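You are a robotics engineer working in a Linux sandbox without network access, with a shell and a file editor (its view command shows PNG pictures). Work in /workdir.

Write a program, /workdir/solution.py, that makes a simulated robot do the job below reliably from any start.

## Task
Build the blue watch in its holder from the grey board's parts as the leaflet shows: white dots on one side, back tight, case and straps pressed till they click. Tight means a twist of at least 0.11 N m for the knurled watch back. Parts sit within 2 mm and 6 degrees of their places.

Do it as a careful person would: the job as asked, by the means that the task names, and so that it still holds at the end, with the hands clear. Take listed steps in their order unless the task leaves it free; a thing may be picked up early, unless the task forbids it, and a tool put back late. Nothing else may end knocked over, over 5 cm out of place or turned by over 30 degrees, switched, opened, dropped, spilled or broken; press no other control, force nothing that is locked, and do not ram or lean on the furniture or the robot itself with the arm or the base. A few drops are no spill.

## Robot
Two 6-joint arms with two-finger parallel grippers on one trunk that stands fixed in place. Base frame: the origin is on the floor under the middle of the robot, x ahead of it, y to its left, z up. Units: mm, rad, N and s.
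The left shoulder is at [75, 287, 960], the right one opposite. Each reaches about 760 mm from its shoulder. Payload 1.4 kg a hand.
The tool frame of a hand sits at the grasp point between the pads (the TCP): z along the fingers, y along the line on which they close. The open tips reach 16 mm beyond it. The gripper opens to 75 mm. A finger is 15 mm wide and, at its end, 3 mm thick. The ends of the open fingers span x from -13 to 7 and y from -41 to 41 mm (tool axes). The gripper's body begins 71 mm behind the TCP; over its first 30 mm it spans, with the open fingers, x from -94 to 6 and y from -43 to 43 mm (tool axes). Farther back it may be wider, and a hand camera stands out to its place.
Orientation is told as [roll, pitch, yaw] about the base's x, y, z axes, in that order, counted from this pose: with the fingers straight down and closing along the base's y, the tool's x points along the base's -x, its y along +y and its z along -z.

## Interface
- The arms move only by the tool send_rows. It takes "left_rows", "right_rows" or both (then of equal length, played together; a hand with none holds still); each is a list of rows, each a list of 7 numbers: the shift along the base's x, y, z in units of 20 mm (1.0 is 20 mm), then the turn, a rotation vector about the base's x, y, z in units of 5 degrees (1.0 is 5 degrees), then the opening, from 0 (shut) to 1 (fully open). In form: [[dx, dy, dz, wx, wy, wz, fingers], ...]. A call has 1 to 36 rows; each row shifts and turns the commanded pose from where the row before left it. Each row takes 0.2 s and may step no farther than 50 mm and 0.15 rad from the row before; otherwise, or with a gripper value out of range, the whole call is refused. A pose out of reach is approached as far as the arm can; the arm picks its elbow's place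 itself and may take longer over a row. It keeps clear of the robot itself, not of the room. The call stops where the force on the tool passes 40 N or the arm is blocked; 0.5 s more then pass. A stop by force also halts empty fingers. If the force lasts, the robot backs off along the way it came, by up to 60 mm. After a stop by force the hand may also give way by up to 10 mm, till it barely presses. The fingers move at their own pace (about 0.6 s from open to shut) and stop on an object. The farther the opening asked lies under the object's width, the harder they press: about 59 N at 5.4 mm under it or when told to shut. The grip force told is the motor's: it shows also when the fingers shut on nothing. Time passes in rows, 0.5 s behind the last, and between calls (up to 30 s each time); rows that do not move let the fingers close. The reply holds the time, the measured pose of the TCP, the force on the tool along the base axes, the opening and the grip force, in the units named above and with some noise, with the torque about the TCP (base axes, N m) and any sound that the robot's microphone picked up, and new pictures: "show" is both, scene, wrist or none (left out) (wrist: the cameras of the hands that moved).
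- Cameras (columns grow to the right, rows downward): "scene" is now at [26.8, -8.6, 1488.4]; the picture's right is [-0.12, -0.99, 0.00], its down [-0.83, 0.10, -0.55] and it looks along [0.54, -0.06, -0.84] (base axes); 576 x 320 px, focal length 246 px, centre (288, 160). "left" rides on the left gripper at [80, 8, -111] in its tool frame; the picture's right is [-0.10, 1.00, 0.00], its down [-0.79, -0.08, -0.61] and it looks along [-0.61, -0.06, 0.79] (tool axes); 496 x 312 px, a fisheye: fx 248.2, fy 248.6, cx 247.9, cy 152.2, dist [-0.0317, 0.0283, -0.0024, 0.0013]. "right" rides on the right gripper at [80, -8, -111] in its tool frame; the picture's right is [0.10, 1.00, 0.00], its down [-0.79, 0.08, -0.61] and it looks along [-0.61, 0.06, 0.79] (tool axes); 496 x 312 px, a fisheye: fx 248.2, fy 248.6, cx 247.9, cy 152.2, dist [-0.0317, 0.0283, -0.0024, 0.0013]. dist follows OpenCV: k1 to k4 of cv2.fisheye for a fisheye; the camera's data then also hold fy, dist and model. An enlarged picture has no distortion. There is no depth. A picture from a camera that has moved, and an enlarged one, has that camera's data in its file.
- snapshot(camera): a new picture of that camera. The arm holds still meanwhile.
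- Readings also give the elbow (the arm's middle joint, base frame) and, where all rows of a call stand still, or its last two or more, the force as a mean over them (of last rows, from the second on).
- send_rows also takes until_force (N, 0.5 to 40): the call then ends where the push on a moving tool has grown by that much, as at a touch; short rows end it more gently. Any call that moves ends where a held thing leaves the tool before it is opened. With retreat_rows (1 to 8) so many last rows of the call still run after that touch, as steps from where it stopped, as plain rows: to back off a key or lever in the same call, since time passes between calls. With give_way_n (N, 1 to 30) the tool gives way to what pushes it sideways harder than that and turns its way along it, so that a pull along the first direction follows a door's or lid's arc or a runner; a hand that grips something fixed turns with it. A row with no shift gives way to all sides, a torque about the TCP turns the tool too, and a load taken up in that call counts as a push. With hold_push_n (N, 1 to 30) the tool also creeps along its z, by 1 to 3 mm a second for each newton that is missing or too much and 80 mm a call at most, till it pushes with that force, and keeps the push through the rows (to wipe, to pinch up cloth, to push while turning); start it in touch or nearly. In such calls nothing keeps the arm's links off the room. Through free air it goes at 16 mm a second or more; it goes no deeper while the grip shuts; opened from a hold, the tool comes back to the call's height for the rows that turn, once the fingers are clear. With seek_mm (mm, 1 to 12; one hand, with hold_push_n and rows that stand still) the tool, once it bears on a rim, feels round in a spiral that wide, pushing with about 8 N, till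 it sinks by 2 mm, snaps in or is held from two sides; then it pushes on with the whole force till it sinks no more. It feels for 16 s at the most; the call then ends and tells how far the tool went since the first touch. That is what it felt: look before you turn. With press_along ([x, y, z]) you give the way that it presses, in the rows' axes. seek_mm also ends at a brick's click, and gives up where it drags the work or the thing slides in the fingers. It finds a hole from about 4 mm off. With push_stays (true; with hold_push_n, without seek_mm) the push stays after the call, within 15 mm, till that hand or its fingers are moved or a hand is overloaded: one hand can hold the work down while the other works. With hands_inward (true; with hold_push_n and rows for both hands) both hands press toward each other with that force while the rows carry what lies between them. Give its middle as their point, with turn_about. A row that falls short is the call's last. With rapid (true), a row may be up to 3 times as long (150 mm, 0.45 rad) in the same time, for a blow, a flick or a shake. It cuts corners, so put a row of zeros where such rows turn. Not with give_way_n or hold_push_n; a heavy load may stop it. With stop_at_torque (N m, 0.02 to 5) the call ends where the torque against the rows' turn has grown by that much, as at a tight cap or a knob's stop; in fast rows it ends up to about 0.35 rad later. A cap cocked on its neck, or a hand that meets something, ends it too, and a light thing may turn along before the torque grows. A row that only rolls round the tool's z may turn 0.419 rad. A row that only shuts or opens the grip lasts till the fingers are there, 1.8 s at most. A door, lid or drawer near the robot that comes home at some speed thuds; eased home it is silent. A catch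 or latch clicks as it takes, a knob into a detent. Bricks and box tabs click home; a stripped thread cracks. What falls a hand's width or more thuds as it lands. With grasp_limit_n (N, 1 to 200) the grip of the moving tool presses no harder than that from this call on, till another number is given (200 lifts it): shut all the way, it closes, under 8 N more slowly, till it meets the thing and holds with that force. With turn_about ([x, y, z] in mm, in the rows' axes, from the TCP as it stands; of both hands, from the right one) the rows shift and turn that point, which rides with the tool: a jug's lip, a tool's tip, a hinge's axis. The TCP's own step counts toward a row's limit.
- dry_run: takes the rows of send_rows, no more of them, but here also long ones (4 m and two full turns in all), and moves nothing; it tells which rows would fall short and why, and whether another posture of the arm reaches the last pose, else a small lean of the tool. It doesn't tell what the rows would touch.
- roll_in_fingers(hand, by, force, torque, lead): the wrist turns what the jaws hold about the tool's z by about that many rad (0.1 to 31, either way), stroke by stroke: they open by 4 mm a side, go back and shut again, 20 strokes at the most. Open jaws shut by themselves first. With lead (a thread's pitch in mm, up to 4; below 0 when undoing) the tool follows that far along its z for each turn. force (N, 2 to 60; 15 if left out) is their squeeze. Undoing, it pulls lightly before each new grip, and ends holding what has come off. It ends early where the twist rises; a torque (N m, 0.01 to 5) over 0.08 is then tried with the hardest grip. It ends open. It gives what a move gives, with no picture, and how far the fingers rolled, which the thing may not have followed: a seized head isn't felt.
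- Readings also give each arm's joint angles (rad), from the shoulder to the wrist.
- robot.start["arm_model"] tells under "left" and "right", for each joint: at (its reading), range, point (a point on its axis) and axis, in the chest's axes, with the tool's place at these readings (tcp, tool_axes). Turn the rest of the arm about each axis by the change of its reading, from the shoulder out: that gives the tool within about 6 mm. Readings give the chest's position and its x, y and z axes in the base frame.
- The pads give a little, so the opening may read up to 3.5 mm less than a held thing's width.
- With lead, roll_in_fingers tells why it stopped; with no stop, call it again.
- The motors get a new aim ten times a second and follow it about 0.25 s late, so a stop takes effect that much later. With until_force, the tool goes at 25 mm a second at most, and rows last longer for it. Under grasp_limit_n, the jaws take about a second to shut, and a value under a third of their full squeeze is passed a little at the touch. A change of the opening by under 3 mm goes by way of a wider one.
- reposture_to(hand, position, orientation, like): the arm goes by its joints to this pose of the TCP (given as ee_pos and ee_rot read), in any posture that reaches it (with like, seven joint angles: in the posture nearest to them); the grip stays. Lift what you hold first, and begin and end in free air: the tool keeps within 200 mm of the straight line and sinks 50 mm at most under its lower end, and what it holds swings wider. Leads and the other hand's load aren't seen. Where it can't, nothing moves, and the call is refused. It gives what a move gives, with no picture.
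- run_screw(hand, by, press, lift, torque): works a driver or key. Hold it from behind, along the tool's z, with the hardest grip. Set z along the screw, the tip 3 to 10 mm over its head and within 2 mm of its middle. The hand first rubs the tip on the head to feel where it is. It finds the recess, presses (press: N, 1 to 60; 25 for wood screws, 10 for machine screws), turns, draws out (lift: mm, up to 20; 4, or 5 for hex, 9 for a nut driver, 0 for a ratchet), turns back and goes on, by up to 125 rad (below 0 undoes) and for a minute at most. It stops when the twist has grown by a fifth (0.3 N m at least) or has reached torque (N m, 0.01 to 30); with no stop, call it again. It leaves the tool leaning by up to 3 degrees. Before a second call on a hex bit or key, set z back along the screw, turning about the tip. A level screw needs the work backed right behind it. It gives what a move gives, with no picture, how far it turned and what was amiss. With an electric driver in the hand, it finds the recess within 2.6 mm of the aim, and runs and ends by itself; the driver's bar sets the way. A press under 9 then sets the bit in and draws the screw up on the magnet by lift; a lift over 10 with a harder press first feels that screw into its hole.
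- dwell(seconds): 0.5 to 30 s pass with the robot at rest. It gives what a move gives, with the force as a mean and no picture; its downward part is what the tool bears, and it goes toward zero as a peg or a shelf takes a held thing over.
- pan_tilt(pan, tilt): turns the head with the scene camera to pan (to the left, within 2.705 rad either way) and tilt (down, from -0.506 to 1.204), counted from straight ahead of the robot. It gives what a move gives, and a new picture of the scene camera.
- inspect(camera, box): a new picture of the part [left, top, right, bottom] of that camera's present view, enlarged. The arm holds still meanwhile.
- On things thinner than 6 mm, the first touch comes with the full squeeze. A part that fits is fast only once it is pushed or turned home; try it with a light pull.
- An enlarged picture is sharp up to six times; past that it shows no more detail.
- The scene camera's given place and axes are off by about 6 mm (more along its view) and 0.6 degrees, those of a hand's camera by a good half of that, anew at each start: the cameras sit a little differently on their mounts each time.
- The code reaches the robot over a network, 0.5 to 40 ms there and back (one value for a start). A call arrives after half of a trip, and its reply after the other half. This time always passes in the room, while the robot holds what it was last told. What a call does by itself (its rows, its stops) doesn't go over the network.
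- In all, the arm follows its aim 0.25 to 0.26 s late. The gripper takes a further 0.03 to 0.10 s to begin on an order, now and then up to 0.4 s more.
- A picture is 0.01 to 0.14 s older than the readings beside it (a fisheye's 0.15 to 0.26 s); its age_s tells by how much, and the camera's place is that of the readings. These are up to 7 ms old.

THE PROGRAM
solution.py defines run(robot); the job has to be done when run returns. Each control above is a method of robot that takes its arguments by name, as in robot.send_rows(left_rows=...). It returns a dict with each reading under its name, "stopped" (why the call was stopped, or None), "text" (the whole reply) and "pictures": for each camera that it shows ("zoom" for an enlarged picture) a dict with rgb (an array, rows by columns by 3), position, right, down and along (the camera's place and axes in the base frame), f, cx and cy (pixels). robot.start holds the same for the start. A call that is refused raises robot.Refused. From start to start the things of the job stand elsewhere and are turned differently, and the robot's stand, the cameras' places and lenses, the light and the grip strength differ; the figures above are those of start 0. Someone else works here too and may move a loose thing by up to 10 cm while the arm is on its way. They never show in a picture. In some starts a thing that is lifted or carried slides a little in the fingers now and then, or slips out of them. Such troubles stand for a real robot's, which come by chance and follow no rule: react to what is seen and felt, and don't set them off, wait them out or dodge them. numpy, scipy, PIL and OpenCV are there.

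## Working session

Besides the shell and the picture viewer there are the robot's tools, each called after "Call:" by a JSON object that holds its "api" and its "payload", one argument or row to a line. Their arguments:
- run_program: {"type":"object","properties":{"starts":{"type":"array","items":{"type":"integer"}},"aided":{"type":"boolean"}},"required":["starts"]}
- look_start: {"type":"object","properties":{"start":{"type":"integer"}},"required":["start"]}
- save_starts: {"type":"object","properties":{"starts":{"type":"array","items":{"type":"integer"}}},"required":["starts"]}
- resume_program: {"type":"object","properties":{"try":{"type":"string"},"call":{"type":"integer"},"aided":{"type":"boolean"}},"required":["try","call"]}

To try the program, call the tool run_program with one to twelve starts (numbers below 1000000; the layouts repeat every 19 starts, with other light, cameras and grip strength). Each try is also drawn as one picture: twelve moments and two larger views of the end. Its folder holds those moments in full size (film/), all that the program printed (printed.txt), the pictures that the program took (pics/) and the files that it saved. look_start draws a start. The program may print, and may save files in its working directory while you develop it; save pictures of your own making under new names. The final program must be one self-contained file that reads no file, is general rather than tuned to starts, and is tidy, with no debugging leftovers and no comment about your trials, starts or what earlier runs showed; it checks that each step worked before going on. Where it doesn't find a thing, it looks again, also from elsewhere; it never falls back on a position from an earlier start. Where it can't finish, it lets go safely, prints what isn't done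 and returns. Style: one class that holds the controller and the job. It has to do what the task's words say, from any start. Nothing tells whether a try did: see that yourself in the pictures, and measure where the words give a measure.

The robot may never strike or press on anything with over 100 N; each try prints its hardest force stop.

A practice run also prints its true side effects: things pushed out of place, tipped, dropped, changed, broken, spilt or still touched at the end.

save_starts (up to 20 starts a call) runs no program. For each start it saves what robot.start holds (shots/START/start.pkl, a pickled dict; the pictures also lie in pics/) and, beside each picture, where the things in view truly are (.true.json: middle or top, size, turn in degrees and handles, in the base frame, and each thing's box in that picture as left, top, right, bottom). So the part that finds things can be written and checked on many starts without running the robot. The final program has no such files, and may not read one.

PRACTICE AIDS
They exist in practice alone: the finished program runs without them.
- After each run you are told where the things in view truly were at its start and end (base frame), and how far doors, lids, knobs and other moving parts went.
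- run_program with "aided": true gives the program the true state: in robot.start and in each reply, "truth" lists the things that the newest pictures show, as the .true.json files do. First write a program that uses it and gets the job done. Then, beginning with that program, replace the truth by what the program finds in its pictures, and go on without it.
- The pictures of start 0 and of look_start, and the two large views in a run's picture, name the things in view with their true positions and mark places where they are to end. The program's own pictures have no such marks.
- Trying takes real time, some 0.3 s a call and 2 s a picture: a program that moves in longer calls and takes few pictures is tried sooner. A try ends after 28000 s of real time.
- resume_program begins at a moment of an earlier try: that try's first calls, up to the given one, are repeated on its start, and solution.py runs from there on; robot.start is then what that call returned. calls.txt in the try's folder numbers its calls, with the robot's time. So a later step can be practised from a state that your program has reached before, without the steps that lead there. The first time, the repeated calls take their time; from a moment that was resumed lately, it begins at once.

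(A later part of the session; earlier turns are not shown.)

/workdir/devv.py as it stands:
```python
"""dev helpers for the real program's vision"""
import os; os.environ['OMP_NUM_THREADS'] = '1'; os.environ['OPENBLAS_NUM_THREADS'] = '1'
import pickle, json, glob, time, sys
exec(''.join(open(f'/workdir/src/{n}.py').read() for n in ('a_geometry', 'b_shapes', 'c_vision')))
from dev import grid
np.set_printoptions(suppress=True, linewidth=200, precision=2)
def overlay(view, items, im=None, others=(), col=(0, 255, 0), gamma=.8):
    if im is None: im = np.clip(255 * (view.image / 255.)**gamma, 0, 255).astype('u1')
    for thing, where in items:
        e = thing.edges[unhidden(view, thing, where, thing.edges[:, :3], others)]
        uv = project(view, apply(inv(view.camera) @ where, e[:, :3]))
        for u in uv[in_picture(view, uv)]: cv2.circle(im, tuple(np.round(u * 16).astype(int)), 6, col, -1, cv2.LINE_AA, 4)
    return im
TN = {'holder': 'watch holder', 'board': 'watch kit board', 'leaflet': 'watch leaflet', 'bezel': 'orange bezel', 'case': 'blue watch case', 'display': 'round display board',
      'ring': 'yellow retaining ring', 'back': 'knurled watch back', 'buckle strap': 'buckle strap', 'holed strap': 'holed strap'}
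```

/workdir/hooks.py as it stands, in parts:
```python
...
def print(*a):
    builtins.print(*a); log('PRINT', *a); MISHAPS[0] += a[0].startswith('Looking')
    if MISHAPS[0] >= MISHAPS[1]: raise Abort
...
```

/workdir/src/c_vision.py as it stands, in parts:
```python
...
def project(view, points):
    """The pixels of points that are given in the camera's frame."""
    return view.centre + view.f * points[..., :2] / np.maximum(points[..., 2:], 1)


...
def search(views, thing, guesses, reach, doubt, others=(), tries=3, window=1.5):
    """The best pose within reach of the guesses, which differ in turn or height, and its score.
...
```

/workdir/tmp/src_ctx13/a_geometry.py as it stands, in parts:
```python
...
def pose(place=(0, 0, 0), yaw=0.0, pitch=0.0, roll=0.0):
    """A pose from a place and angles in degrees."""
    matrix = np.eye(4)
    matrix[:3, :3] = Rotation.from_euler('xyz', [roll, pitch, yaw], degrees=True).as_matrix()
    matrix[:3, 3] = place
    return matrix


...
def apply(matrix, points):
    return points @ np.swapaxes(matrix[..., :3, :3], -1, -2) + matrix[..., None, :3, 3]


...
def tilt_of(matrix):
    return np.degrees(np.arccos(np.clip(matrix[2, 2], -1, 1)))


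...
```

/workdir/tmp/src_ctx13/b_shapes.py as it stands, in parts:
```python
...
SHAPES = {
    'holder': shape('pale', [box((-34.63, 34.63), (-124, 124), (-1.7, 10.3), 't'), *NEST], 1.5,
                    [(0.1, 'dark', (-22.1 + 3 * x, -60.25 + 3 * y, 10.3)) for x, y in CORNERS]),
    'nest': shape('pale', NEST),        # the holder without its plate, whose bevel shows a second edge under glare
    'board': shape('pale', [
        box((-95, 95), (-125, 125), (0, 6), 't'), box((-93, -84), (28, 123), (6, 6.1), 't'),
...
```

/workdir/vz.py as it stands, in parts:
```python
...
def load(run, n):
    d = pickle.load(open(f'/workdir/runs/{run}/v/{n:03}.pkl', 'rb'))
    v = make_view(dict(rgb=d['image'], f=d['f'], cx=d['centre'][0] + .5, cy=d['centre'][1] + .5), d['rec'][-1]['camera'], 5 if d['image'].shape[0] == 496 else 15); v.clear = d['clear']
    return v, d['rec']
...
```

View /workdir/tmp/m.png

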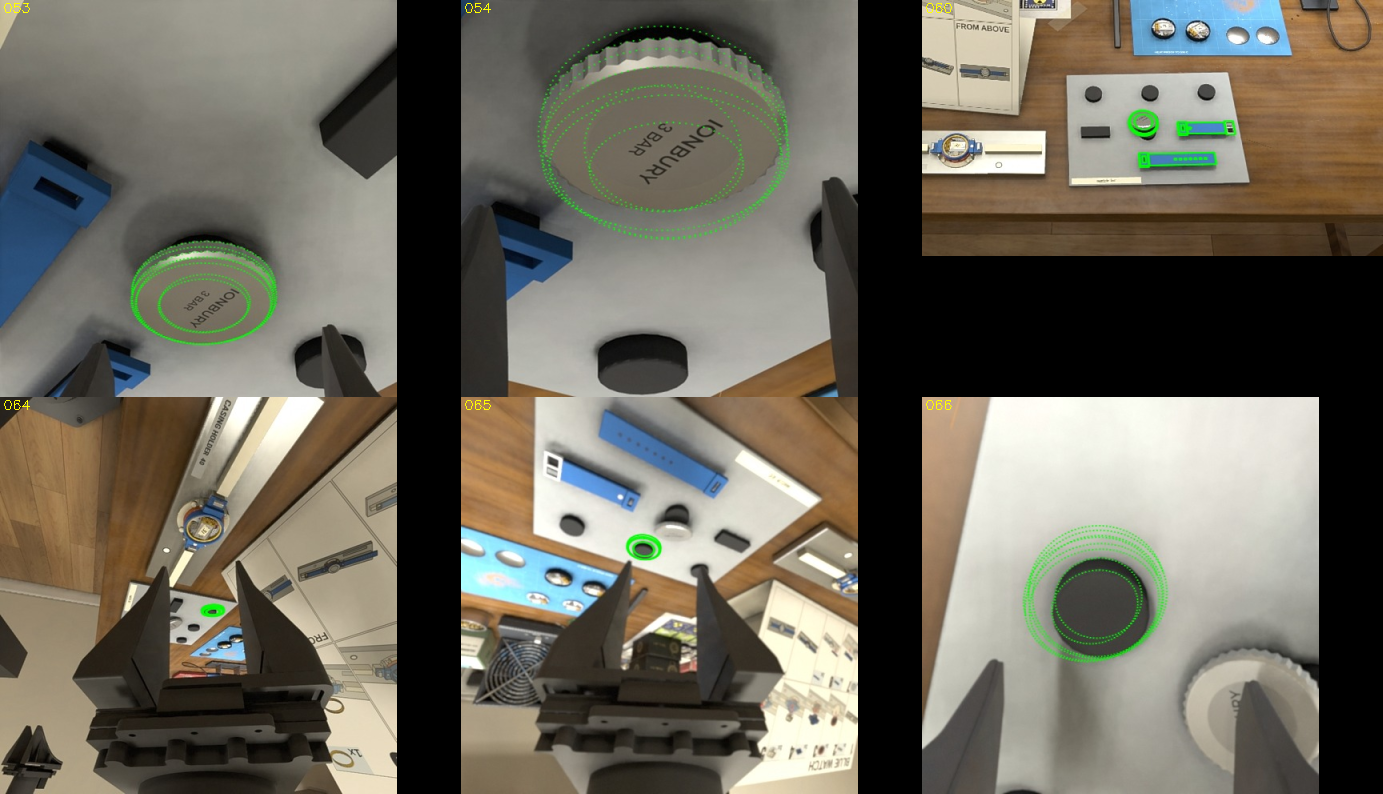

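```bash
cd /workdir && cat vz.py; awk '$1>=389 && $1<=440' runs/045_start58/joints.txt | cut -c1-170 | head -60
```

```text
"""usage: vz.py run n [x0 y0 x1 y1 scale] : raw (gamma) and overlay side by side"""
from devv import *
def load(run, n):
    d = pickle.load(open(f'/workdir/runs/{run}/v/{n:03}.pkl', 'rb'))
    v = make_view(dict(rgb=d['image'], f=d['f'], cx=d['centre'][0] + .5, cy=d['centre'][1] + .5), d['rec'][-1]['camera'], 5 if d['image'].shape[0] == 496 else 15); v.clear = d['clear']
    return v, d['rec']
def big(view, items, box, sc, gamma=.55, others=()):
    x0, y0, x1, y1 = box
    im = np.clip(255 * (view.image / 255.)**gamma, 0, 255).astype('u1')[y0:y1, x0:x1]
    im = cv2.resize(im, None, fx=sc, fy=sc, interpolation=cv2.INTER_CUBIC)
    for k, (thing, where) in enumerate(items):
        e = thing.edges[unhidden(view, thing, where, thing.edges[:, :3], [o for j, o in enumerate(items) if j != k] + list(others))]
        uv = project(view, apply(inv(view.camera) @ where, e[:, :3]))
        for u in uv[in_picture(view, uv)]: cv2.circle(im, tuple(np.round(((u - (x0, y0) + .5) * sc - .5) * 16).astype(int)), 10, [(0, 255, 0), (255, 0, 255), (0, 255, 255), (255, 255, 0)][k % 4], -1, cv2.LINE_AA, 4)
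    return im
if __name__ == '__main__':
    run, n = sys.argv[1], int(sys.argv[2]); a = sys.argv[3:]
    v, rec = load(run, n)
    box = [int(x) for x in a[:4]] if a else [0, 0, v.image.shape[1], v.image.shape[0]]; sc = float(a[4]) if a else 1.4
    last = {r['name']: (SHAPES[r['name']], v.camera @ inv(r['camera']) @ r['where']) for r in rec}
    cv2.imwrite('/tmp/m.png', np.hstack([big(v, [], box, sc), big(v, list(last.values()), box, sc)])[:, :, ::-1])
390 l 0.0 -21.0 -32.3 53.3 -0.0 -0.0 -3.0 0.0 -15.0 44.0 1.0 0.0 0.7 0.7 -0.5 410.3 163.3 847.1
391 l 2.5 -21.5 -15.8 8.2 -1.0 0.5 1.0 -18.0 -18.0 10.0 0.0 0.0 -0.6 -0.7 -0.5 415.8 161.5 857.8
392 l -365.0 551.2 -959.2 2.4 101.0 1170.8 -364.0 599.0 -1077.0 74.0 114.0 1166.0 1.1 -1.7 0.8 451.8 -99.8 859.5
393 l 1.7 -46.5 118.4 -70.6 -10.5 1.5 -0.0 -72.0 176.0 -107.0 -2.0 9.0 -3.0 3.1 -1.0 447.9 -96.6 850.2
395 l -0.0 -1.7 -69.6 71.2 0.0 0.0 -0.0 13.0 -85.0 77.0 0.0 0.0 0.0 -0.3 -0.8 447.3 -96.0 865.3
396 l -1.2 -8.7 23.9 -18.9 -13.4 -10.1 -0.0 -9.0 16.0 -12.0 -14.0 -7.0 0.1 0.2 -0.9 446.1 -97.7 865.7
397 l -6.5 70.9 3.8 -62.5 10.5 -1.5 -6.0 33.0 36.0 -77.0 4.0 -2.0 -0.3 0.3 -0.3 449.6 -104.4 841.6
398 l 2.7 21.4 -18.2 3.6 -6.5 -1.5 -0.0 28.0 -31.0 11.0 -2.0 -1.0 1.5 -1.0 0.6 450.4 -104.7 835.1
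399 l 1.5 -11.8 3.6 -3.6 -2.4 7.5 -0.0 9.0 -18.0 0.0 0.0 0.0 3.6 -4.1 -0.1 451.9 -107.1 834.8
400 l 1.5 -4.6 11.4 4.6 -1.5 1.5 2.0 -7.0 27.0 -2.0 -4.0 0.0 0.4 -0.2 0.7 449.1 -103.3 831.3
401 l 1.5 -1.5 -3.7 2.3 8.0 1.5 2.0 3.0 -6.0 7.0 2.0 3.0 0.1 0.1 -0.3 449.7 -102.4 831.3
402 l -7.2 -7.4 7.2 -8.5 2.2 -7.5 -5.0 4.0 -19.0 10.0 4.0 -5.0 3.1 -2.0 0.0 449.5 -104.4 834.4
403 l 3.5 -10.2 24.0 -17.4 -6.5 3.3 1.0 -18.0 46.0 -31.0 0.0 0.0 -1.0 0.9 0.0 449.3 -103.4 831.4
404 l 1.5 8.4 -19.8 10.3 -1.5 1.5 2.0 11.0 -41.0 21.0 -4.0 0.0 -1.1 1.1 -0.8 451.5 -104.6 836.4
405 l 2.0 3.2 3.9 -7.9 7.5 1.5 2.0 -4.0 11.0 -9.0 2.0 3.0 0.1 -1.0 -0.5 452.2 -104.4 836.0
406 l -7.1 1.5 -5.0 5.5 -7.7 -6.8 -4.0 -3.0 7.0 -5.0 0.0 0.0 -0.2 -0.2 -0.5 450.6 -106.1 835.3
407 l 3.7 1.7 -4.4 8.0 -1.5 -1.5 -0.0 12.0 -11.0 12.0 0.0 -5.0 1.7 -1.5 -0.5 449.7 -103.8 831.8
408 l 1.5 -10.0 -1.5 1.5 -1.5 5.7 2.0 -14.0 2.0 -2.0 -2.0 5.0 -0.7 0.3 0.1 451.2 -105.9 839.5
409 l 1.5 9.1 11.7 -5.1 11.1 -3.7 -0.0 12.0 -17.0 13.0 4.0 -1.0 -2.1 1.4 -0.4 451.5 -103.8 837.0
410 l 1.5 -8.4 13.9 -9.0 -6.9 6.4 -0.0 -14.0 36.0 -23.0 -2.0 5.0 2.1 -2.5 0.1 450.2 -103.5 834.4
411 l 1.5 9.4 -21.9 11.8 -1.9 -3.7 2.0 5.0 -8.0 7.0 -2.0 -2.0 -0.5 0.2 0.7 450.7 -103.2 834.4
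412 l -7.9 1.5 -1.5 -7.0 8.4 -1.5 -4.0 0.0 -7.0 -2.0 0.0 -3.0 0.3 0.3 0.0 451.0 -105.7 835.8
413 l 4.9 1.5 9.6 4.6 1.5 5.0 2.0 11.0 -18.0 16.0 5.0 3.0 -0.4 1.3 -0.6 451.4 -103.9 835.0
414 l 1.5 -10.9 20.6 -11.6 -6.9 -5.5 -0.0 -4.0 9.0 -4.0 -1.0 -2.0 3.2 -2.3 0.9 450.9 -103.5 834.6
415 l 1.5 -2.9 9.7 -6.5 -1.5 7.0 2.0 -7.0 37.0 -21.0 -4.0 0.0 -0.4 1.5 -0.5 449.2 -101.3 828.3
416 l -7.7 9.3 -24.9 10.4 6.8 1.5 -4.0 9.0 -34.0 16.0 5.0 2.0 0.2 0.9 0.8 449.8 -104.4 832.6
417 l 3.4 -7.3 7.8 1.5 -5.1 -7.9 -0.0 0.0 2.0 0.0 0.0 -2.0 1.0 -0.6 0.0 450.3 -103.6 832.3
418 l 1.5 -3.2 1.5 -6.7 -1.5 5.6 4.0 -5.0 14.0 -12.0 -5.0 0.0 1.3 -1.6 -0.4 450.7 -103.5 831.4
419 l 2.1 -1.5 -8.3 6.8 6.9 -7.2 -0.0 3.0 -7.0 5.0 4.0 0.0 1.1 0.2 -1.1 451.8 -103.0 831.3
420 l -6.9 -4.2 6.0 1.5 -6.5 8.2 -4.0 -5.0 14.0 -7.0 -2.0 4.0 0.9 -1.8 -0.8 449.1 -103.5 830.5
421 l 4.6 8.8 -19.9 11.1 -2.3 -5.8 4.0 2.0 -5.0 7.0 0.0 0.0 3.0 -3.1 -0.4 449.8 -102.4 830.8
423 l -15.9 -321.8 764.9 -717.5 52.6 -31.9 -11.0 -330.0 775.0 -719.0 43.0 -28.0 -1.1 0.9 -0.8 449.0 -97.8 816.6
424 l 0.0 2.1 0.0 -22.1 -15.0 -4.6 -1.0 0.0 -21.0 -3.0 -5.0 -7.0 -0.9 1.0 -0.4 452.9 -104.1 823.7
425 l 0.0 9.0 0.0 19.3 0.0 0.0 -2.0 0.0 0.0 12.0 0.0 -2.0 -0.9 0.5 0.5 451.1 -102.6 822.4
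426 l 0.0 9.6 0.0 0.0 0.0 0.0 -0.0 7.0 5.0 0.0 0.0 0.0 -0.8 0.7 -0.3 449.2 -100.4 816.2
427 l 0.0 0.0 30.8 -47.7 0.0 0.0 -0.0 2.0 14.0 -35.0 0.0 0.0 0.4 -0.5 0.5 451.1 -102.6 814.8
428 l 0.0 0.0 9.4 -4.9 0.0 0.0 -0.0 0.0 18.0 -11.0 0.0 0.0 1.4 -0.2 0.4 448.4 -100.4 809.9
429 l 0.0 0.0 -2.1 0.0 10.8 0.0 -0.0 0.0 0.0 0.0 5.0 -2.0 -0.5 1.2 0.1 449.2 -99.5 810.1
430 l 0.0 0.0 -1.5 0.0 0.0 7.3 -0.0 0.0 0.0 0.0 0.0 0.0 -0.5 -0.2 -0.4 448.7 -100.0 810.1
431 l 0.0 0.0 -1.5 0.0 0.0 0.0 -0.0 0.0 0.0 -7.0 -1.0 0.0 -0.1 0.4 0.4 450.0 -100.8 810.5
432 l 0.0 0.0 -3.1 7.0 0.0 1.8 -0.0 0.0 0.0 2.0 0.0 0.0 -1.3 -0.3 0.6 449.6 -100.7 810.3
433 l 0.0 0.0 -3.2 5.4 0.0 0.0 -0.0 0.0 0.0 0.0 0.0 0.0 -0.4 0.0 0.3 449.6 -100.7 810.2
434 l 0.0 0.0 -3.8 6.3 0.0 0.0 -0.0 0.0 0.0 0.0 0.0 0.0 -0.7 0.3 1.0 449.5 -100.7 810.2
435 l 0.0 0.0 -3.5 5.7 0.0 0.0 -0.0 1.0 0.0 2.0 0.0 0.0 -0.2 1.6 0.0 449.6 -100.7 810.2
436 l 0.0 0.0 -4.0 6.4 0.0 0.0 -0.0 0.0 -7.0 16.0 -2.0 0.0 -0.8 0.6 0.6 448.1 -99.2 810.3
437 l 0.0 0.0 0.0 -11.2 0.0 0.0 -0.0 2.0 -11.0 3.0 2.0 4.0 -1.2 0.8 0.2 449.4 -100.9 811.7
440 l -0.0 -106.4 -180.3 286.8 -0.0 -0.0 1.0 -77.0 -169.0 283.0 -1.0 -1.0 0.3 -0.1 -1.3 447.5 -101.6 886.2
```

```bash
cd /workdir && cat > t60.py <<'EOF'
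from vz import *
for n in (53,54):
    v,rec=load('045_start58',n); r=rec[0]; th=SHAPES['back']; known=r['guesses'][len(r['guesses'])//2]
    others=[(SHAPES[a],w) for a,w in r['others']]
    print(n,'camera',v.camera[:3,3],'known',known[:3,3], 'px', project(v,apply(inv(v.camera),known[None,:3,3]+(0,0,3.5))), v.centre)
    for z in range(-21,22,3):
        w,s=search([v],th,[known@pose((0,0,z))],25,(5,5,5,3,3,5),others)
        print(z,round(s,2),(w-known)[:3,3].round(1),round(tilt_of(w),1))
EOF
python3 t60.py
```

```text
53 camera [370.57 -24.3  918.92] known [ 452.6  -119.69  793.99] px [[254.61 280.54]] [287.9 501.1]
-21 1.08 [ -2.9   5.2 -21.5] 1.8
-18 1.22 [ 28.8 -28.6 -21.6] 2.2
-15 1.2 [ 24.1 -23.6 -14.8] 8.1
-12 1.26 [ 22.8 -20.8  -9.3] 2.9
-9 1.24 [ 24.5 -23.2 -11.1] 6.2
-6 1.24 [ 20.1 -18.9  -6.3] 5.4
-3 1.36 [ 17.6 -17.1   2.2] 7.8
0 1.37 [ 10.8 -16.9   7.3] 5.8
3 1.37 [ 10.4 -16.4   7.7] 5.8
6 1.39 [  8.4 -11.2  14.9] 0.8
9 1.39 [  8.3 -11.1  15.1] 0.8
12 1.68 [  8.1 -10.3  14.9] 2.2
15 1.68 [  8.1 -10.3  14.9] 2.2
18 1.68 [  8.1 -10.3  14.9] 2.2
21 1.68 [  8.1 -10.3  14.9] 2.2
54 camera [366.34 -21.3  885.58] known [ 452.61 -121.97  793.99] px [[249.41 254.99]] [276.7 367.6]
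-21 1.35 [  2.   -0.6 -15.1] 4.0
-18 1.61 [-4.9  7.2 -9.5] 0.5
-15 1.61 [-4.9  7.1 -9.5] 0.5
-12 1.61 [-4.9  7.1 -9.5] 0.5
-9 1.61 [-4.9  7.1 -9.5] 0.5
-6 1.61 [-4.9  7.1 -9.5] 0.5
-3 1.45 [-10.4  13.6  -5. ] 4.8
0 1.61 [-4.9  7.1 -9.5] 0.5
3 1.42 [-7.8 11.1 -7.7] 6.6
6 1.33 [-13.   13.1   0.5] 6.0
9 1.33 [-13.4  13.2   0.8] 6.5
12 1.28 [-19.6  18.5   7. ] 8.0
15 1.32 [-18.6  17.4   7.5] 10.3
18 1.18 [-4.1 14.7 25.2] 6.0
21 1.16 [ 0.1 10.7 27.4] 13.6
```

```bash
cd /workdir && cat > t61.py <<'EOF'
from vz import *
import re
for f in sorted(glob.glob('runs/04[0-5]_start*/dev.txt')):
    run=f.split('/')[1]
    for l in open(f):
        m=re.match(r'\s+\[(\d+)\] search (.*) n=\d+ r=\(155, 290\)',l)
        if not m: continue
        try: v,rec=load(run,int(m[1]))
        except Exception as e: print(run,m[1],'gone'); continue
        r=rec[-1]; th=SHAPES[r['name']]; s=f"{run} {m[1]} {r['name']:12} {'hand ' if v.gloom==5 else 'scene'} {r['score']:.2f} {r['where'][:2,3].round()}"
        if v.gloom==5:
            v.gloom=15; w,sc=search([v],th,r['guesses'],r['reach'],r['doubt'],tries=5); s+=f' -> {sc:.2f} {w[:2,3].round()}'
            print(s,flush=True)
        elif r['name'] in('back','display') : print(s)
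EOF
python3 t61.py; grep -c . /dev/null; for s in 54 55 59 60; do echo == $s; grep -B8 "PRINT Looking" runs/045_start$s/dev.txt | cut -c1-170; done
```

```text
040_start10 87 back         scene 1.79 [384. -84.]
040_start17 10 case         hand  1.17 [599. -39.] -> 1.08 [599. -53.]
040_start17 11 case         hand  1.50 [356.  -2.] -> 1.44 [356.  -2.]
041_start17 10 case         hand  1.31 [358.  -6.] -> 1.25 [358.  -6.]
041_start17 11 case         hand  1.50 [357.  -3.] -> 1.45 [357.  -3.]
042_start22 10 case         hand  1.16 [ 651. -115.] -> 1.11 [ 651. -115.]
042_start22 11 case         hand  1.39 [463. -83.] -> 1.35 [463. -83.]
042_start23 10 case         hand  1.52 [375. -51.] -> 1.49 [375. -51.]
043_start41 10 case         hand  1.30 [650. -96.] -> 1.26 [650. -96.]
043_start41 11 case         hand  1.42 [457. -83.] -> 1.37 [457. -83.]
044_start38 10 case         hand  1.22 [ 670. -126.] -> 1.19 [ 670. -126.]
044_start38 11 case         hand  1.37 [439. -99.] -> 1.27 [439. -99.]
045_start58 61 back         scene 1.38 [ 476. -117.]
045_start58 62 back         scene 1.45 [ 478. -116.]
045_start58 63 back         scene 1.44 [ 478. -117.]
045_start58 64 back         hand  1.43 [525. -42.] -> 1.26 [506. 126.]
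045_start58 65 back         hand  1.66 [ 517. -129.] -> 1.39 [ 482. -107.]
045_start58 74 back         scene 1.37 [ 476. -117.]
045_start58 75 back         scene 1.44 [ 476. -115.]
045_start58 76 back         scene 1.48 [ 478. -115.]
045_start58 77 back         hand  1.41 [517. -45.] -> 1.28 [506. 127.]
045_start58 78 back         hand  1.66 [ 518. -128.] -> 1.38 [ 482. -107.]
045_start60 10 case         hand  1.11 [ 638. -106.] -> 1.06 [ 638. -106.]
045_start60 11 case         hand  1.42 [454. -77.] -> 1.33 [454. -77.]
045_start60 15 ring         hand  0.53 [347. -71.] -> 0.43 [468. 153.]
045_start60 16 ring         hand  0.94 [499. -84.] -> 0.90 [499. -84.]
0
== 54
  bearings [ 0.25  3.03 -2.66]
  plan left 1.9
take left case @call 137 t=243.3 real 315
  plan left 1.9
   [23] search case n=49 r=25 score 1.73 [ 355.4  -162.47  782.66] rpy[-0.1 -0.2 31.4] moved [ 0.5  -1.27  2.69] 0.9s
  plan left 2.1
   [24] search case n=9 r=8 score 0.05 [ 355.59 -153.98  783.02] rpy[ 0.   0.  31.4] moved [0.68 7.22 3.04] 0.2s
   [24] search case n=81 r=8 score 0.07 [ 361.94 -167.67  774.06] rpy[ 11.7 -12.2  26.4] moved [ 7.03 -6.47 -5.92] 1.2s
PRINT Looking again, since the case is not where it was.
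== 55
  plan right 4.2
   [27] search display n=49 r=25 score 2.08 [ 502.06 -166.7   795.28] rpy[-0.2 -0.5 -0.6] moved [-0.32 -3.06  1.27] 1.2s
  plan right 4.2
   [28] search display n=9 r=8 score 2.01 [ 502.82 -164.76  793.83] rpy[-0.2 -0.3  0.3] moved [ 0.45 -1.12 -0.18] 0.5s
  settle True in 2: miss [ 0.59  0.19 -0.48  0.46  0.06 -0.01] F 0.8
  settle True in 4: miss [ 0.19  0.29 -0.38  0.46  0.06 -0.07] F -0.5
  release 30.1 F 0.7
  moved in release [-0.1 -0.2 -0.1  0.  -0.   0. ]
PRINT Looking again, since the right hand missed the display.
== 59
  TRUTH {'holder': None, 'bezel': None}
mount case @call 66 t=112.9 real 147
  plan left inf
  plan right 6.8
take right case @call 70 t=124.4 real 157
  plan right 6.8
   [15] search case n=49 r=25 score 0.15 [ 493.09 -407.97  770.79] rpy[ -1.9   0.6 -58.7] moved [ 20.47 -23.78  -9.21] 0.8s
   [15] search case n=189 r=25 score 0.14 [ 488.23 -408.7   779.21] rpy[ -3.2  10.7 -64.2] moved [ 15.61 -24.52  -0.79] 2.7s
PRINT Looking again, since the case is not where it was.
== 60
   [48] search holder n=3 r=12 score 2.23 [452.29 162.01 782.81] rpy[-0.7 -0.5 -0.3] moved [-0.34 -2.13  1.11] 0.4s
   [48] search case n=1 r=2 score 1.70 [452.2  164.63 796.86] rpy[-0.  -0.   0.1] moved [-0.43  0.49  0.01] 0.0s
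  seen  case [-0.43  0.49  0.  ] rpy[0. 0. 0.]
   [47, 48] search display n=5 r=1.5 score 1.86 [452.23 164.25 798.14] rpy[ 0.4 -0.3 -0.5] moved [ 0.03 -0.39  0.34] 0.1s
   [47, 48] search display n=135 r=8 score 1.69 [451.   164.93 799.51] rpy[-0.1  0.1 -0.8] moved [-1.21  0.29 -3.29] 5.9s
  RESULT True [ 0.  -0.4  0.3  0.4 -0.3 -0.5] true None
  TRUTH {'holder': None, 'bezel': None, 'case': None, 'display': None}
mount ring @call 330 t=508.0 real 584
PRINT Looking again, since the ring is not to be seen.
```

```bash
cd /workdir && grep -A42 "PRINT Looking" runs/045_start55/dev.txt | grep -v "search holder\|search board\|fingers" | cut -c1-170; grep -h "held" runs/04[35]_start*/dev.txt | awk '{for(i=1;i<=NF;i++) if($i=="w") print $(i+1)}' | sort -n | awk '{printf "%s ", $1}'; echo; cat res.sh; ./res.sh 045 display
```

```text
PRINT Looking again, since the right hand missed the display.
survey @call 188 t=259.2 real 319
   [29] search leaflet n=13 r=(100, 200) score 1.88 [520.78 342.95 782.41] rpy[ -2.8 -55.9  -4.1] moved [25.34 43.06  0.71] 0.2s
  scene error 5.9 [405.43 209.89 781.7 ] rpy[0.  0.  0.4] [447.55 -78.54 780.  ] rpy[ 0.   0.  -0.2]
calibrate left @call 196 t=271.1 real 344
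  errors [-12.77  -3.62   1.32  -1.62   1.67   1.1 ] mount [  79.75    7.94 -107.32]
calibrate right @call 202 t=294.7 real 362
  errors [-1.67 -3.68  0.91 -0.08  0.67  2.19] mount [  83.44   -7.98 -111.09]
   [34] search display n=1 r=8 score 1.88 [ 503.53 -164.14  794.01] rpy[-0.  -0.  -0.2] moved [ 0.82 -0.37  0.01] 0.0s
   [34] search ring n=1 r=8 score 1.82 [436.18   6.5  794.  ] rpy[ 0.  -0.  -0.2] moved [-0.22  0.    0.  ] 0.0s
   [34] search back n=1 r=8 score 1.74 [435.26 -68.44 794.  ] rpy[-0.  -0.  -0.2] moved [-0.83  0.06 -0.  ] 0.0s
   [34] search buckle strap n=1 r=8 score 1.84 [ 435.83 -118.62  794.  ] rpy[-0.  -0.  -0.3] moved [ 0.44 -0.13 -0.  ] 0.0s
   [34] search holed strap n=1 r=8 score 2.21 [385.73 -58.6  794.03] rpy[-0.  0. -0.] moved [ 0.09 -0.3   0.03] 0.0s
mount display @call 209 t=313.1 real 378
  plan left inf
  plan right 4.2
take right display @call 209 t=313.1 real 378
  plan right 4.2
   [35] search display n=49 r=25 score 2.14 [ 502.88 -166.62  794.72] rpy[0.1 0.1 2.3] moved [-0.65 -2.48  0.71] 0.9s
  plan right 4.2
   [36] search display n=9 r=8 score 2.02 [ 503.61 -164.89  793.12] rpy[0.2 0.  2.2] moved [ 0.09 -0.74 -0.89] 0.2s
  settle True in 2: miss [-0.2  -0.27  0.38  0.57 -0.31 -0.09] F 0.4
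  settle True in 3: miss [ 0.16 -0.87  0.67  0.55 -0.15  0.2 ] F -0.4
  held [ 0.98  0.   17.37] rpy[ 176.2   -2.1 -120.2] w 33.3 54.9 tool [ 501.96 -167.35  861.14] rpy[-0.1 -4.4 61.8] true None
put_down @call 226 t=338.4 real 402
   [37] search display n=1 r=2.5 score 1.87 [336.91  79.61 808.83] rpy[ 1.8  1.  74.5] moved [-0.37  0.15  0.6 ] 0.1s
  release [338.65  82.55 784.7 ] rpy[ 0.1 -1.3 75.3] F -0.1
  moved in release [ 0.6  1.7  0.5  0.2 -0.4 -0.1]
   [38] search display n=1 r=15 score 1.72 [339.23  81.58 780.02] rpy[-0.1  0.  74.8] moved [ 0.58 -0.97  0.02] 0.1s
  bearings [-1.09 -4.65 -3.77]
  plan left 0.0
take left display @call 249 t=374.0 real 441
  plan left 0.0
17.3 17.4 17.4 17.5 17.5 17.5 17.5 17.5 17.5 17.6 17.6 17.6 17.7 17.7 17.7 17.7 17.7 17.7 17.7 17.7 17.7 17.7 17.8 17.8 17.8 17.8 17.8 17.8 17.8 17.8 17.8 17.8 17.8 17.8 17.8 17.9 17.9 17.9 17.9 17.9 17.9 17.9 17.9 18.1 18.1 18.2 18.2 18.7 18.7 18.7 18.7 18.7 18.7 18.7 18.7 18.8 18.8 18.8 18.8 18.8 18.8 18.8 18.9 18.9 18.9 18.9 18.9 18.9 18.9 18.9 19.0 19.0 19.0 19.0 19.0 19.0 19.0 19.0 19.0 19.0 19.0 19.0 19.1 19.1 19.1 19.1 19.1 19.1 19.1 19.1 19.2 19.2 19.2 19.2 32.8 32.8 32.9 32.9 33.0 33.0 33.0 33.1 33.1 33.1 33.2 33.2 33.2 33.2 33.2 33.2 33.2 33.2 33.3 33.3 33.3 33.3 33.3 33.3 33.3 33.3 33.3 33.4 33.4 33.4 33.4 33.4 33.4 33.4 33.4 33.4 33.4 33.4 33.4 33.4 33.5 33.5 33.5 33.5 33.5 33.5 33.5 33.5 33.5 33.6 33.6 33.6 33.6 33.6 33.6 33.6 33.6 33.6 33.6 33.6 33.6 33.6 33.7 33.7 33.7 33.7 33.7 33.7 33.7 33.7 33.7 33.7 33.7 33.8 33.8 33.9 33.9 33.9 33.9 33.9 33.9 34.1 34.2 34.2 38.5 38.5 38.6 38.6 38.7 38.7 38.7 38.8 38.8 38.8 38.9 38.9 38.9 38.9 38.9 38.9 39.0 39.0 39.0 39.0 39.0 39.0 39.0 39.0 39.1 39.1 39.1 39.1 39.1 39.1 39.1 39.1 39.1 39.1 39.2 39.2 39.2 39.2 39.3 39.3 39.3 39.3 39.3 39.3 39.3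 39.3 39.4 39.4 39.9 39.9 40.0 40.0 40.1 40.1 40.1 40.2 40.2 40.2 40.2 40.2 40.2 40.3 40.3 40.3 40.3 40.3 40.3 40.3 40.3 40.3 40.3 40.3 40.3 40.4 40.4 40.4 40.4 40.4 40.5 40.5 40.5 40.5 40.5 40.5 40.5 40.5 40.5 40.5 40.5 40.5 40.5 40.5 40.5 40.5 40.6 40.6 40.6 40.6 40.6 40.6 40.6 40.6 40.6 40.6 40.6 40.7 40.7 40.7 40.7 40.7 40.7 40.7 40.8 40.8 40.8 40.8 40.8 40.8 40.9 40.9 40.9 40.9 41.0 41.0 41.0 41.0 41.0 41.2 
#!/bin/bash
# res.sh NNN : examine results by part
for p in "${@:2}"; do echo "== $p"; for d in runs/$1_start*; do awk -v p="^examine $p" -v d=${d#runs/$1_start} '/^(examine|drop_in|nudge|press|screw)/{ if ($1!="examine" && index($0,q)) s=s" "substr($1,1,2); f=($0~p)} BEGIN{q=substr(p,10)} f&&/RESULT/{ sub(/ +RESULT /,""); sub(/true.*\], /,"t:"); sub(/true None/,""); gsub(/ +/," "); gsub(/\[ /,"["); s=s" "substr($0,1,1) substr($0,index($0,"["))} END{if(s) print d":"s}' $d/dev.txt; done; done | cut -c1-400
== display
50: dr T[0.1 -0.1 0.2 -0.4 -0.1 0.7] 
51: dr F[0.5 0. 0.3 0.4 -0.1 2.5]  nu pr T[-0. 0.5 0.3 0.4 -0.3 0.3] 
52: dr F[-0.4 -0.3 0.3 0.4 -0.3 5.2]  nu pr F[-0.3 0.2 0.2 0.3 -0.2 1.9]  nu pr T[-0.2 0.1 0.3 0.3 -0.3 1. ] 
53: dr T[-0.1 0.4 0.4 0.4 -0.3 -1.4] 
54: dr F[-0.3 0. 1.4 -3.3 -4. -1.6]  F[-0.3 0.2 1.4 -3.2 -4. -0.5]  F[-0.3 0.1 1.4 -3.3 -4.1 -0.7]  F[-0.3 0.2 1.4 -3.4 -4.2 -0.7]  nu pr F[-0.3 0.1 1.4 -3.4 -4.1 -0.8]  T[-0.4 -0.2 0.3 0.1 -0.4 -1.2] 
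55: dr T[-0.4 -0.1 0.3 0.3 -0.2 0.4] 
56: dr T[0.1 0.3 0.2 0.3 -0.3 1.5] 
57: dr F[-0.3 -0.3 0.2 0.2 -0.2 3.1]  nu pr F[-0.2 1.5 0.4 -1.2 -0.3 2.5]  nu pr T[-0.2 0.3 0.2 0.1 -0.4 0.9] 
58: dr T[-0. -0.3 0.3 0.4 -0.2 -0.4] 
59: dr F[0.3 -0.1 1.3 -3.5 3.4 0.3]  F[0.2 0.3 0.3 0.2 -0.2 7.9]  nu pr F[0.1 0.3 0.3 0.3 -0.3 7. ]  nu pr F[0.1 0.3 0.3 0.3 -0.2 6.6]  nu pr F[0.2 0.3 0.3 0.2 -0.2 6. ]  nu pr F[-0. 0.4 0.3 0.1 -0.3 5.2]  nu pr F[-0.1 0.4 0.3 0.1 -0.2 3.5]  nu pr F[-0.1 0.4 0.3 0.1 -0.2 2.9]  nu pr F[0.1 0.4 0.3 0.3 -0.3 2.7]  nu pr F[0.1 1. 1. 0.8 -0.6 0.9]  nu pr T[-0. 0.4 0.3 0.2 -0.3 0.3] 
60: dr T[0. -0.4 0.3 0.4 -0.3 -0.5] 
61: dr T[-0.1 -0.4 0.3 0.4 -0.3 -1.3] 
```

```bash
cd /workdir && awk '/^drop_in display/{f=1} /^mount ring/{f=0} f' runs/045_start54/dev.txt | grep -v "search\|  seen\|TRUTH" | cut -c1-170 | head -60; echo; awk '/^drop_in display/{f=1} /^mount ring/{f=0} f' runs/045_start59/dev.txt | grep -v "search\|  seen\|TRUTH\|settle\|^examine\|^press" | cut -c1-170 | head -70
```

```text
drop_in display @call 367 t=594.6 real 685
  settle True in 2: miss [-0.55  0.13 -1.   -0.02  0.03 -0.12] F 0.7
  settle True in 2: miss [-0.21  0.16 -0.17  0.1  -0.39 -0.48] F -0.1
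  release [399.13  12.7  810.74] rpy[-0.1  0.2  0.2] F -0.1
  moved in release [ 0.   0.2 -0.5  0.   0.1  0.1]
examine display @call 378 t=606.2 real 703
  RESULT False [-0.3  0.   1.4 -3.3 -4.  -1.6] true None
pinch @call 392 t=624.4 real 725
  settle True in 6: miss [-0.82  0.25 -3.51 -0.11  0.18 -0.46] F 0.2
  PINCH w 13.9 12.8 [-0.8, 0.1, 6.2]
  pinched [-0.5, 0.9, 4.6] tip [-0.82  6.2   5.47] rpy[ -1.3 -30.  -90.1]
examine display @call 415 t=653.1 real 760
  RESULT False [-0.3  0.2  1.4 -3.2 -4.  -0.5] true None
pinch @call 430 t=672.3 real 783
  settle True in 3: miss [-1.7   1.02 -4.33  0.04  0.67  0.28] F -0.3
  PINCH w 14.0 12.4 [-0.2, 0.9, 4.6]
  pinched [-1.8, 0.7, 3.7] tip [-0.18  7.09  5.15] rpy[ -0.5 -29.4 -90.3]
examine display @call 449 t=698.2 real 806
  RESULT False [-0.3  0.1  1.4 -3.3 -4.1 -0.7] true None
pinch @call 461 t=714.5 real 824
  settle True in 4: miss [-1.44  0.66 -3.27 -0.46  0.57  0.38] F 0.6
  pinched [-2.1, 1.1, 3.8] tip [2.64 6.72 9.1 ] rpy[  0.9 -29.3 -91.1]
examine display @call 478 t=735.9 real 843
  RESULT False [-0.3  0.2  1.4 -3.4 -4.2 -0.7] true None
nudge display 4 @call 492 t=753.6 real 863
press display 2.4 4 @call 492 t=753.6 real 863
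  settle True in 16: miss [-1.08  1.16 -3.36  0.65 -0.25 -0.01] F 1.2
  clicked False F [2.5, -0.9, 6.4] tip [0.45 1.14 9.86] rpy[  0.   -3.5 -10. ]
  clicked False F [0.9, -0.3, 4.9] tip [-2.25  2.87  9.74] rpy[-0.3 -3.8 -9.9]
examine display @call 529 t=796.8 real 901
  RESULT False [-0.3  0.1  1.4 -3.4 -4.1 -0.8] true None
pinch @call 543 t=813.0 real 920
  settle True in 7: miss [-1.65  1.01 -4.11 -0.    0.72 -0.07] F -0.1
  PINCH w 14.0 12.5 [-1.1, 0.9, 4.4]
  pinched [-1.3, 0.4, 3.4] tip [-0.75  7.69  5.64] rpy[ -0.6 -29.4 -89.8]
examine display @call 566 t=841.7 real 946
  RESULT True [-0.4 -0.2  0.3  0.1 -0.4 -1.2] true None

drop_in display @call 278 t=444.8 real 502
  release [414.73 152.65 809.69] rpy[-0.6 -0.5 -2.4] F 0.7
  moved in release [ 0.5 -0.4 -0.4 -0.  -0.1 -0.3]
  RESULT False [ 0.3 -0.1  1.3 -3.5  3.4  0.3] true None
pinch @call 304 t=474.6 real 546
  PINCH w 14.1 11.2 [-0.1, 0.1, 4.6]
  pinched [-1.0, -0.1, 0.7] tip [1.05 7.09 7.51] rpy[ -0.9 -29.6 -88.3]
  RESULT False [ 0.2  0.3  0.3  0.2 -0.2  7.9] true None
nudge display 6 @call 348 t=529.3 real 602
  clicked False F [-0.7, 0.9, 6.7] tip [ 0.74 -0.95  8.77] rpy[ 0.1  0.5 -9.5]
  clicked False F [-0.9, 0.4, 6.2] tip [ 1.58 -1.71  8.82] rpy[  0.3   0.5 -18.5]
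  RESULT False [ 0.1  0.3  0.3  0.3 -0.3  7. ] true None
nudge display 8 @call 398 t=587.5 real 668
  clicked False F [-1.4, 0.7, 9.7] tip [ 0.9  -0.87  8.22] rpy[  0.1   1.4 -10.6]
  clicked False F [1.2, 0.1, 10.6] tip [ 1.86 -1.8   8.21] rpy[  0.    1.2 -18.5]
  RESULT False [ 0.1  0.3  0.3  0.3 -0.2  6.6] true None
nudge display 4 @call 436 t=634.3 real 724
  clicked False F [-0.4, -0.2, 4.5] tip [-1.54 -1.56  8.81] rpy[ -0.5   1.  -10.3]
  clicked False F [1.4, -0.7, 6.1] tip [-1.99 -0.88  9.01] rpy[ -0.5   1.3 -18.2]
  RESULT False [ 0.2  0.3  0.3  0.2 -0.2  6. ] true None
nudge display 6 @call 488 t=693.5 real 778
  clicked False F [0.4, -0.1, 7.1] tip [0.72 0.01 9.27] rpy[ 0.3  0.6 -9.6]
  clicked False F [-0.1, 0.6, 6.4] tip [ 1.02 -1.23  9.03] rpy[  0.1   0.4 -16.6]
  RESULT False [-0.   0.4  0.3  0.1 -0.3  5.2] true None
nudge display 8 @call 528 t=741.0 real 827
  clicked False F [-1.5, 0.4, 8.5] tip [1.34 0.23 8.85] rpy[  0.2   0.9 -10. ]
  clicked False F [-1.5, -0.1, 8.0] tip [ 1.57 -0.78  8.78] rpy[  0.    1.3 -16.3]
  RESULT False [-0.1  0.4  0.3  0.1 -0.2  3.5] true None
nudge display 4 @call 560 t=780.6 real 869
  clicked False F [-1.4, 0.0, 5.8] tip [1.32 0.06 8.89] rpy[-0.1  0.3 -9.6]
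  clicked False F [0.4, -0.2, 6.6] tip [ 1.5  -0.8   8.97] rpy[ -0.3   0.5 -13.9]
  RESULT False [-0.1  0.4  0.3  0.1 -0.2  2.9] true None
nudge display 6 @call 603 t=831.0 real 922
  clicked False F [-0.3, -1.2, 8.1] tip [ 1.27 -0.57  8.7 ] rpy[-0.4  0.8 -9.8]
  clicked False F [1.2, -0.4, 8.6] tip [ 1.21 -1.68  9.01] rpy[ -0.5   1.2 -13.2]
  RESULT False [ 0.1  0.4  0.3  0.3 -0.3  2.7] true None
nudge display 8 @call 642 t=878.0 real 969
  clicked False F [-0.1, -0.3, 8.7] tip [ 2.67 -0.59  9.01] rpy[  0.    0.2 -10.8]
  clicked False F [-0.3, -0.2, 7.8] tip [ 2.15 -1.79  8.86] rpy[ -0.2   0.3 -14. ]
  RESULT False [ 0.1  1.   1.   0.8 -0.6  0.9] true None
nudge display 4 @call 686 t=929.1 real 1032
  clicked False F [-0.8, 0.5, 5.5] tip [ 2.35 -0.92  8.74] rpy[-0.6 -0.2 -9.9]
  clicked False F [-1.5, 0.8, 5.7] tip [ 1.67 -2.4   8.68] rpy[ -0.7   0.  -11.4]
  RESULT True [-0.   0.4  0.3  0.2 -0.3  0.3] true None
```

```bash
cd /workdir && cat > t62.py <<'EOF'
import glob,re,numpy as np
for f in sorted(glob.glob('runs/04[0-5]_start*/dev.txt')):
    prev=None; nud=False; out=[]; on=False
    for l in open(f):
        if l.startswith('examine'): on='display' in l
        if l.startswith('nudge display'): nud=True
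        if l.startswith(('pinch','drop_in')): prev=None
        if on and 'RESULT' in l:
            v=np.array(re.search(r'\[(.*?)\]',l)[1].split(),float)
            if nud and prev is not None and np.hypot(*prev[3:5])<1.7 and abs(prev[5])>1.6: out.append(f'{prev[5]}>{v[5]} ({(prev[5]-v[5])/(prev[5]+np.sign(prev[5])):.2f})')
            prev=v; nud=False
    if out: print(f.split('/')[1],*out)
EOF
python3 t62.py; ./res.sh 045 bezel case ring back "buckle strap" "holed strap" | cut -c1-260
```

```text
040_start11 -2.4>-0.5 (0.56)
040_start12 2.0>1.9 (0.03)
040_start18 -1.8>-1.3 (0.18)
041_start16 5.0>1.1 (0.65)
041_start2 5.4>3.3 (0.33) 3.3>1.9 (0.33)
041_start5 -3.0>-2.0 (0.25)
041_start8 -2.4>0.2 (0.76)
042_start22 -6.6>-4.4 (0.29) -4.4>-4.1 (0.06) -4.1>-2.2 (0.37)
042_start23 -7.4>0.5 (0.94)
042_start36 2.2>-0.2 (0.75)
043_start46 -1.9>0.1 (0.69)
043_start47 -2.0>1.2 (1.07)
045_start51 2.5>0.3 (0.63)
045_start52 5.2>1.9 (0.53) 1.9>1.0 (0.31)
045_start57 3.1>2.5 (0.15) 2.5>0.9 (0.46)
045_start59 7.9>7.0 (0.10) 7.0>6.6 (0.05) 6.6>6.0 (0.08) 6.0>5.2 (0.11) 5.2>3.5 (0.27) 3.5>2.9 (0.13) 2.9>2.7 (0.05) 2.7>0.9 (0.49)
== bezel
50: dr T[-0.5 0.1 0.7 0.1 0.1 -0. ] 
51: dr T[-0.6 -0.2 0.6 0.1 0. -0. ] 
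52: dr T[-0.7 -0. 0.7 0.1 -0.1 -0. ] 
53: dr T[-0.3 -0.2 0.7 0. -0. -0. ] 
54: dr T[-0.2 0.1 0.6 0.2 0.2 -0. ] 
55: dr T[-0.2 -0.2 0.6 0.1 -0. -0. ] 
56: dr T[-0.3 0.3 0.6 0.1 -0. -0. ] 
57: dr T[-0. 0.6 0.6 0.1 0.1 -0. ] 
58: dr T[0.3 -0.3 0.6 0.1 0.1 -0. ] 
59: dr T[0.5 0.5 0.6 0.1 0.1 -0. ] 
60: dr T[-0.4 0.6 0.7 0.2 -0. -0. ] 
61: dr T[-0.1 0.4 0.6 0.1 -0. -0. ] 
== case
50: dr T[-0.1 -0.3 1.3 -0.1 -0.1 -0.5]  pr T[-0.2 -0.1 0.1 -0. -0.1 0.2] 
51: dr T[-0.3 -0.3 1.2 0.2 0. 0.3]  pr T[-0.1 0.3 0. 0.1 -0. -0.2] 
52: dr T[-0.4 0. 1.2 0.1 -0.2 0. ]  pr T[0.1 0.3 0. 0. -0.3 0.1] 
53: dr T[-0.2 -0.2 1.3 0. -0.2 -0.6]  pr T[-0.3 0.6 0.1 -0.1 -0.3 0.7] 
54: dr T[-0.1 0.3 1.2 0. -0.1 -0.3]  pr T[-0.1 0. -0. 0.1 -0.1 0.1] 
55: dr T[0.2 -0.2 1.2 0.1 -0.2 0.6]  pr T[-0.2 0.2 -0. 0.1 -0.3 0. ] 
56: dr T[-0.1 0.3 1.2 0.1 -0.1 0.7]  pr T[-0.1 0.2 -0. 0. -0.2 -0.4] 
57: dr T[-0. 0.4 1.1 0.2 -0.1 -0.1]  pr T[-0.1 -0.1 -0.1 0.2 0.2 0.5] 
58: dr T[-0.4 -0.2 1.2 0.1 -0.1 -0. ]  pr T[0.4 0.1 -0. 0.1 -0.2 0.2] 
59: dr T[0.2 0.2 1.2 0.1 0. -0. ]  pr T[-0.4 0.2 0. -0.1 -0.2 -0.4] 
60: dr T[-0.5 0.4 1.2 0.1 -0.1 0.1]  pr T[0.5 -0. 0. 0.1 -0.2 0. ] 
61: dr T[-0.3 0.2 1.2 0.1 -0.2 0.2]  pr T[-0. 0.2 -0. -0. -0.3 -0.2] 
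== ring
50: dr T[-0.2 -0.5 0.1 0.1 -0.2 -0. ] 
51: dr T[-0.3 -0.3 0.1 0.2 0.1 -0. ] 
52: dr T[-0.4 -0.4 -0. -0.1 -0.3 -0. ] 
53: dr T[-0.2 -0.3 0.1 -0.2 -0.1 0. ] 
54: dr T[-0.2 -0.1 0.1 0.1 0. -0. ] 
55: dr T[0.1 0.1 0.1 0.1 -0. -0. ] 
56: dr T[-0.1 -0.3 0.1 0.1 -0. -0. ] 
57: dr T[0.2 0.2 0.1 0.2 0.1 0. ] 
58: dr T[0.1 0.3 0.1 0.1 0. 0. ] 
59: dr T[0. 0.3 0.1 0.1 -0.1 -0. ] 
60: dr T[-0. 0.1 0.1 0. -0.2 -0. ] 
61: dr T[-0.3 0.2 0.1 0.1 -0. -0. ] 
== back
50: dr T[-0. 0. 1.3 -0.2 -0.1 0. ]  T[-0. -0.1 0.1 -0.3 -0.2 0. ] 
51: dr T[-0. -0.1 1.1 -0.1 -0.1 -0. ]  T[-0. 0. 0.1 -0. -0.2 0. ] 
52: dr T[-0. -0.1 1.1 -0.2 -0.3 0. ]  T[0. -0.1 0. -0.2 -0.2 0. ] 
53: dr T[-0. -0.1 1.1 -0.3 -0.3 0. ]  T[-0. -0.1 0. 0. -0.1 0. ] 
54: dr T[-0. -0.1 1.2 -0.2 -0.2 -0. ]  T[-0. -0. 0.1 -0.2 -0.2 -0. ] 
55: dr T[-0. -0. 1.2 -0.1 -0.2 -0. ]  T[-0. -0.1 -0. -0.1 -0.3 -0. ] 
56: dr T[0. -0.1 1.1 -0.2 -0.3 -0. ]  T[0. -0. 0. -0. -0.2 0. ] 
57: dr T[0. -0.1 1.1 -0.1 -0.2 0. ]  T[0. -0.1 -0. -0.1 -0.2 0. ] 
59: dr T[-0. -0.1 1.2 -0.2 -0.1 0. ]  T[-0. 0. 0.1 -0. -0.1 0. ] 
60: dr T[-0. -0. 1.2 -0.1 -0.2 0. ]  T[-0. 0. 0.1 -0.1 -0.2 0. ] 
61: dr T[-0. -0.1 1.2 -0.1 -0.2 0. ]  T[-0. -0.1 0. -0.1 -0.2 0. ] 
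== buckle strap
50: dr T[-0.1 0.7 1.6 0.1 0.1 0.8]  pr T[-0. 0.5 0.5 0.3 -0.1 0.7] 
51: dr T[-0.2 0.6 1.8 0.7 -0.8 -0.1]  pr T[-0. 0.4 0.3 0.2 -0.2 0. ] 
52: dr T[0.2 0.5 2.1 0.7 -1. 2.5]  pr T[-0. 0.4 0.3 0.4 0.2 2.5] 
53: dr T[-0. 0.4 1.1 0.2 -0.1 -0.8]  pr T[-0.2 0.3 0.2 0.4 0. -0.6] 
54: dr T[-0. 0.3 1.3 0.1 -0. 0.3]  pr T[-0.2 0.2 -0.1 0.4 0.1 0.1] 
55: dr T[-0.1 0.4 2.1 0.7 -0.8 -0.5]  pr T[-0. 0.4 0.5 0.4 -0.1 -0.5] 
56: dr T[0.3 0.8 2.3 0.6 -0.9 -0.2]  pr T[-0. 0.4 0.4 0.3 0.3 -0.3] 
57: dr T[0. 0.5 1.9 0.7 -0.8 -0.5]  pr T[-0.2 0.3 0.1 0.5 -0. -0.6] 
59: dr T[0.1 0.7 2. 0.5 -0.8 0.2]  pr T[0. 0.4 0.4 0.4 0.1 0.1] 
60: dr T[0. 0.4 1.9 0.7 -0.9 0.9]  pr T[0.1 0.4 0.4 0.3 0.1 0.9] 
61: dr T[0.2 0.2 2.1 0.7 -0.8 0.1]  pr T[-0. 0.2 0.1 0.1 0.1 0.1] 
== holed strap
50: dr F[-2.7 -2.4 4.7 -2.1 -0.7 -2.7]  dr T[-0.2 -0.6 1.9 -0.3 -0.2 0.9]  pr T[-0.8 -0.5 0.3 -0.4 -0.3 1.6] 
51: dr T[0.4 -0.6 1.8 0. 0. -1.3]  pr T[0.3 -0.5 0.7 0.4 -0.1 -1.2] 
52: dr T[0.7 -0.8 1.7 -0.2 -0.1 -1.2]  pr T[0.6 -0.5 0.6 0. -0.4 -1.7] 
53: dr T[0.4 -0.5 1.9 -0.3 -0.4 0. ]  pr T[0.2 -0.4 0.8 0.2 -0.6 -0. ] 
54: dr T[-0. -0.6 1.9 -0.6 -0.3 0.1]  pr T[0. -0.3 0.9 0.1 -0.4 0.1] 
55: dr T[0.2 -0.5 1.8 -0.5 -0.1 -0.2]  pr T[0.1 -0.4 0.7 0.1 -0.3 -0. ] 
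56: dr T[0.2 -0.6 1.9 -0.4 -0. 0.5]  pr T[0.2 -1.1 1.6 -0.1 0.2 0.6] 
57: dr T[-0.4 -0.6 1.8 -0.5 -0. 0.4]  pr T[-0.3 -0.6 0.5 0.2 -0.2 0.5] 
59: dr T[0. -0.8 1.6 -0.4 -0.1 -0.1]  pr T[-0.3 -0.7 0.4 0.4 -0.4 0.4] 
60: dr T[0.2 -0.5 1.8 -0.2 -0.1 0.3]  pr T[0.1 -0.5 0.7 0. -0.7 -0.2] 
61: dr T[-0.1 -0.5 1.9 -0.6 0. 0.7]  pr T[-0.1 -0.5 0.6 0.1 -0.1 0.8] 
```

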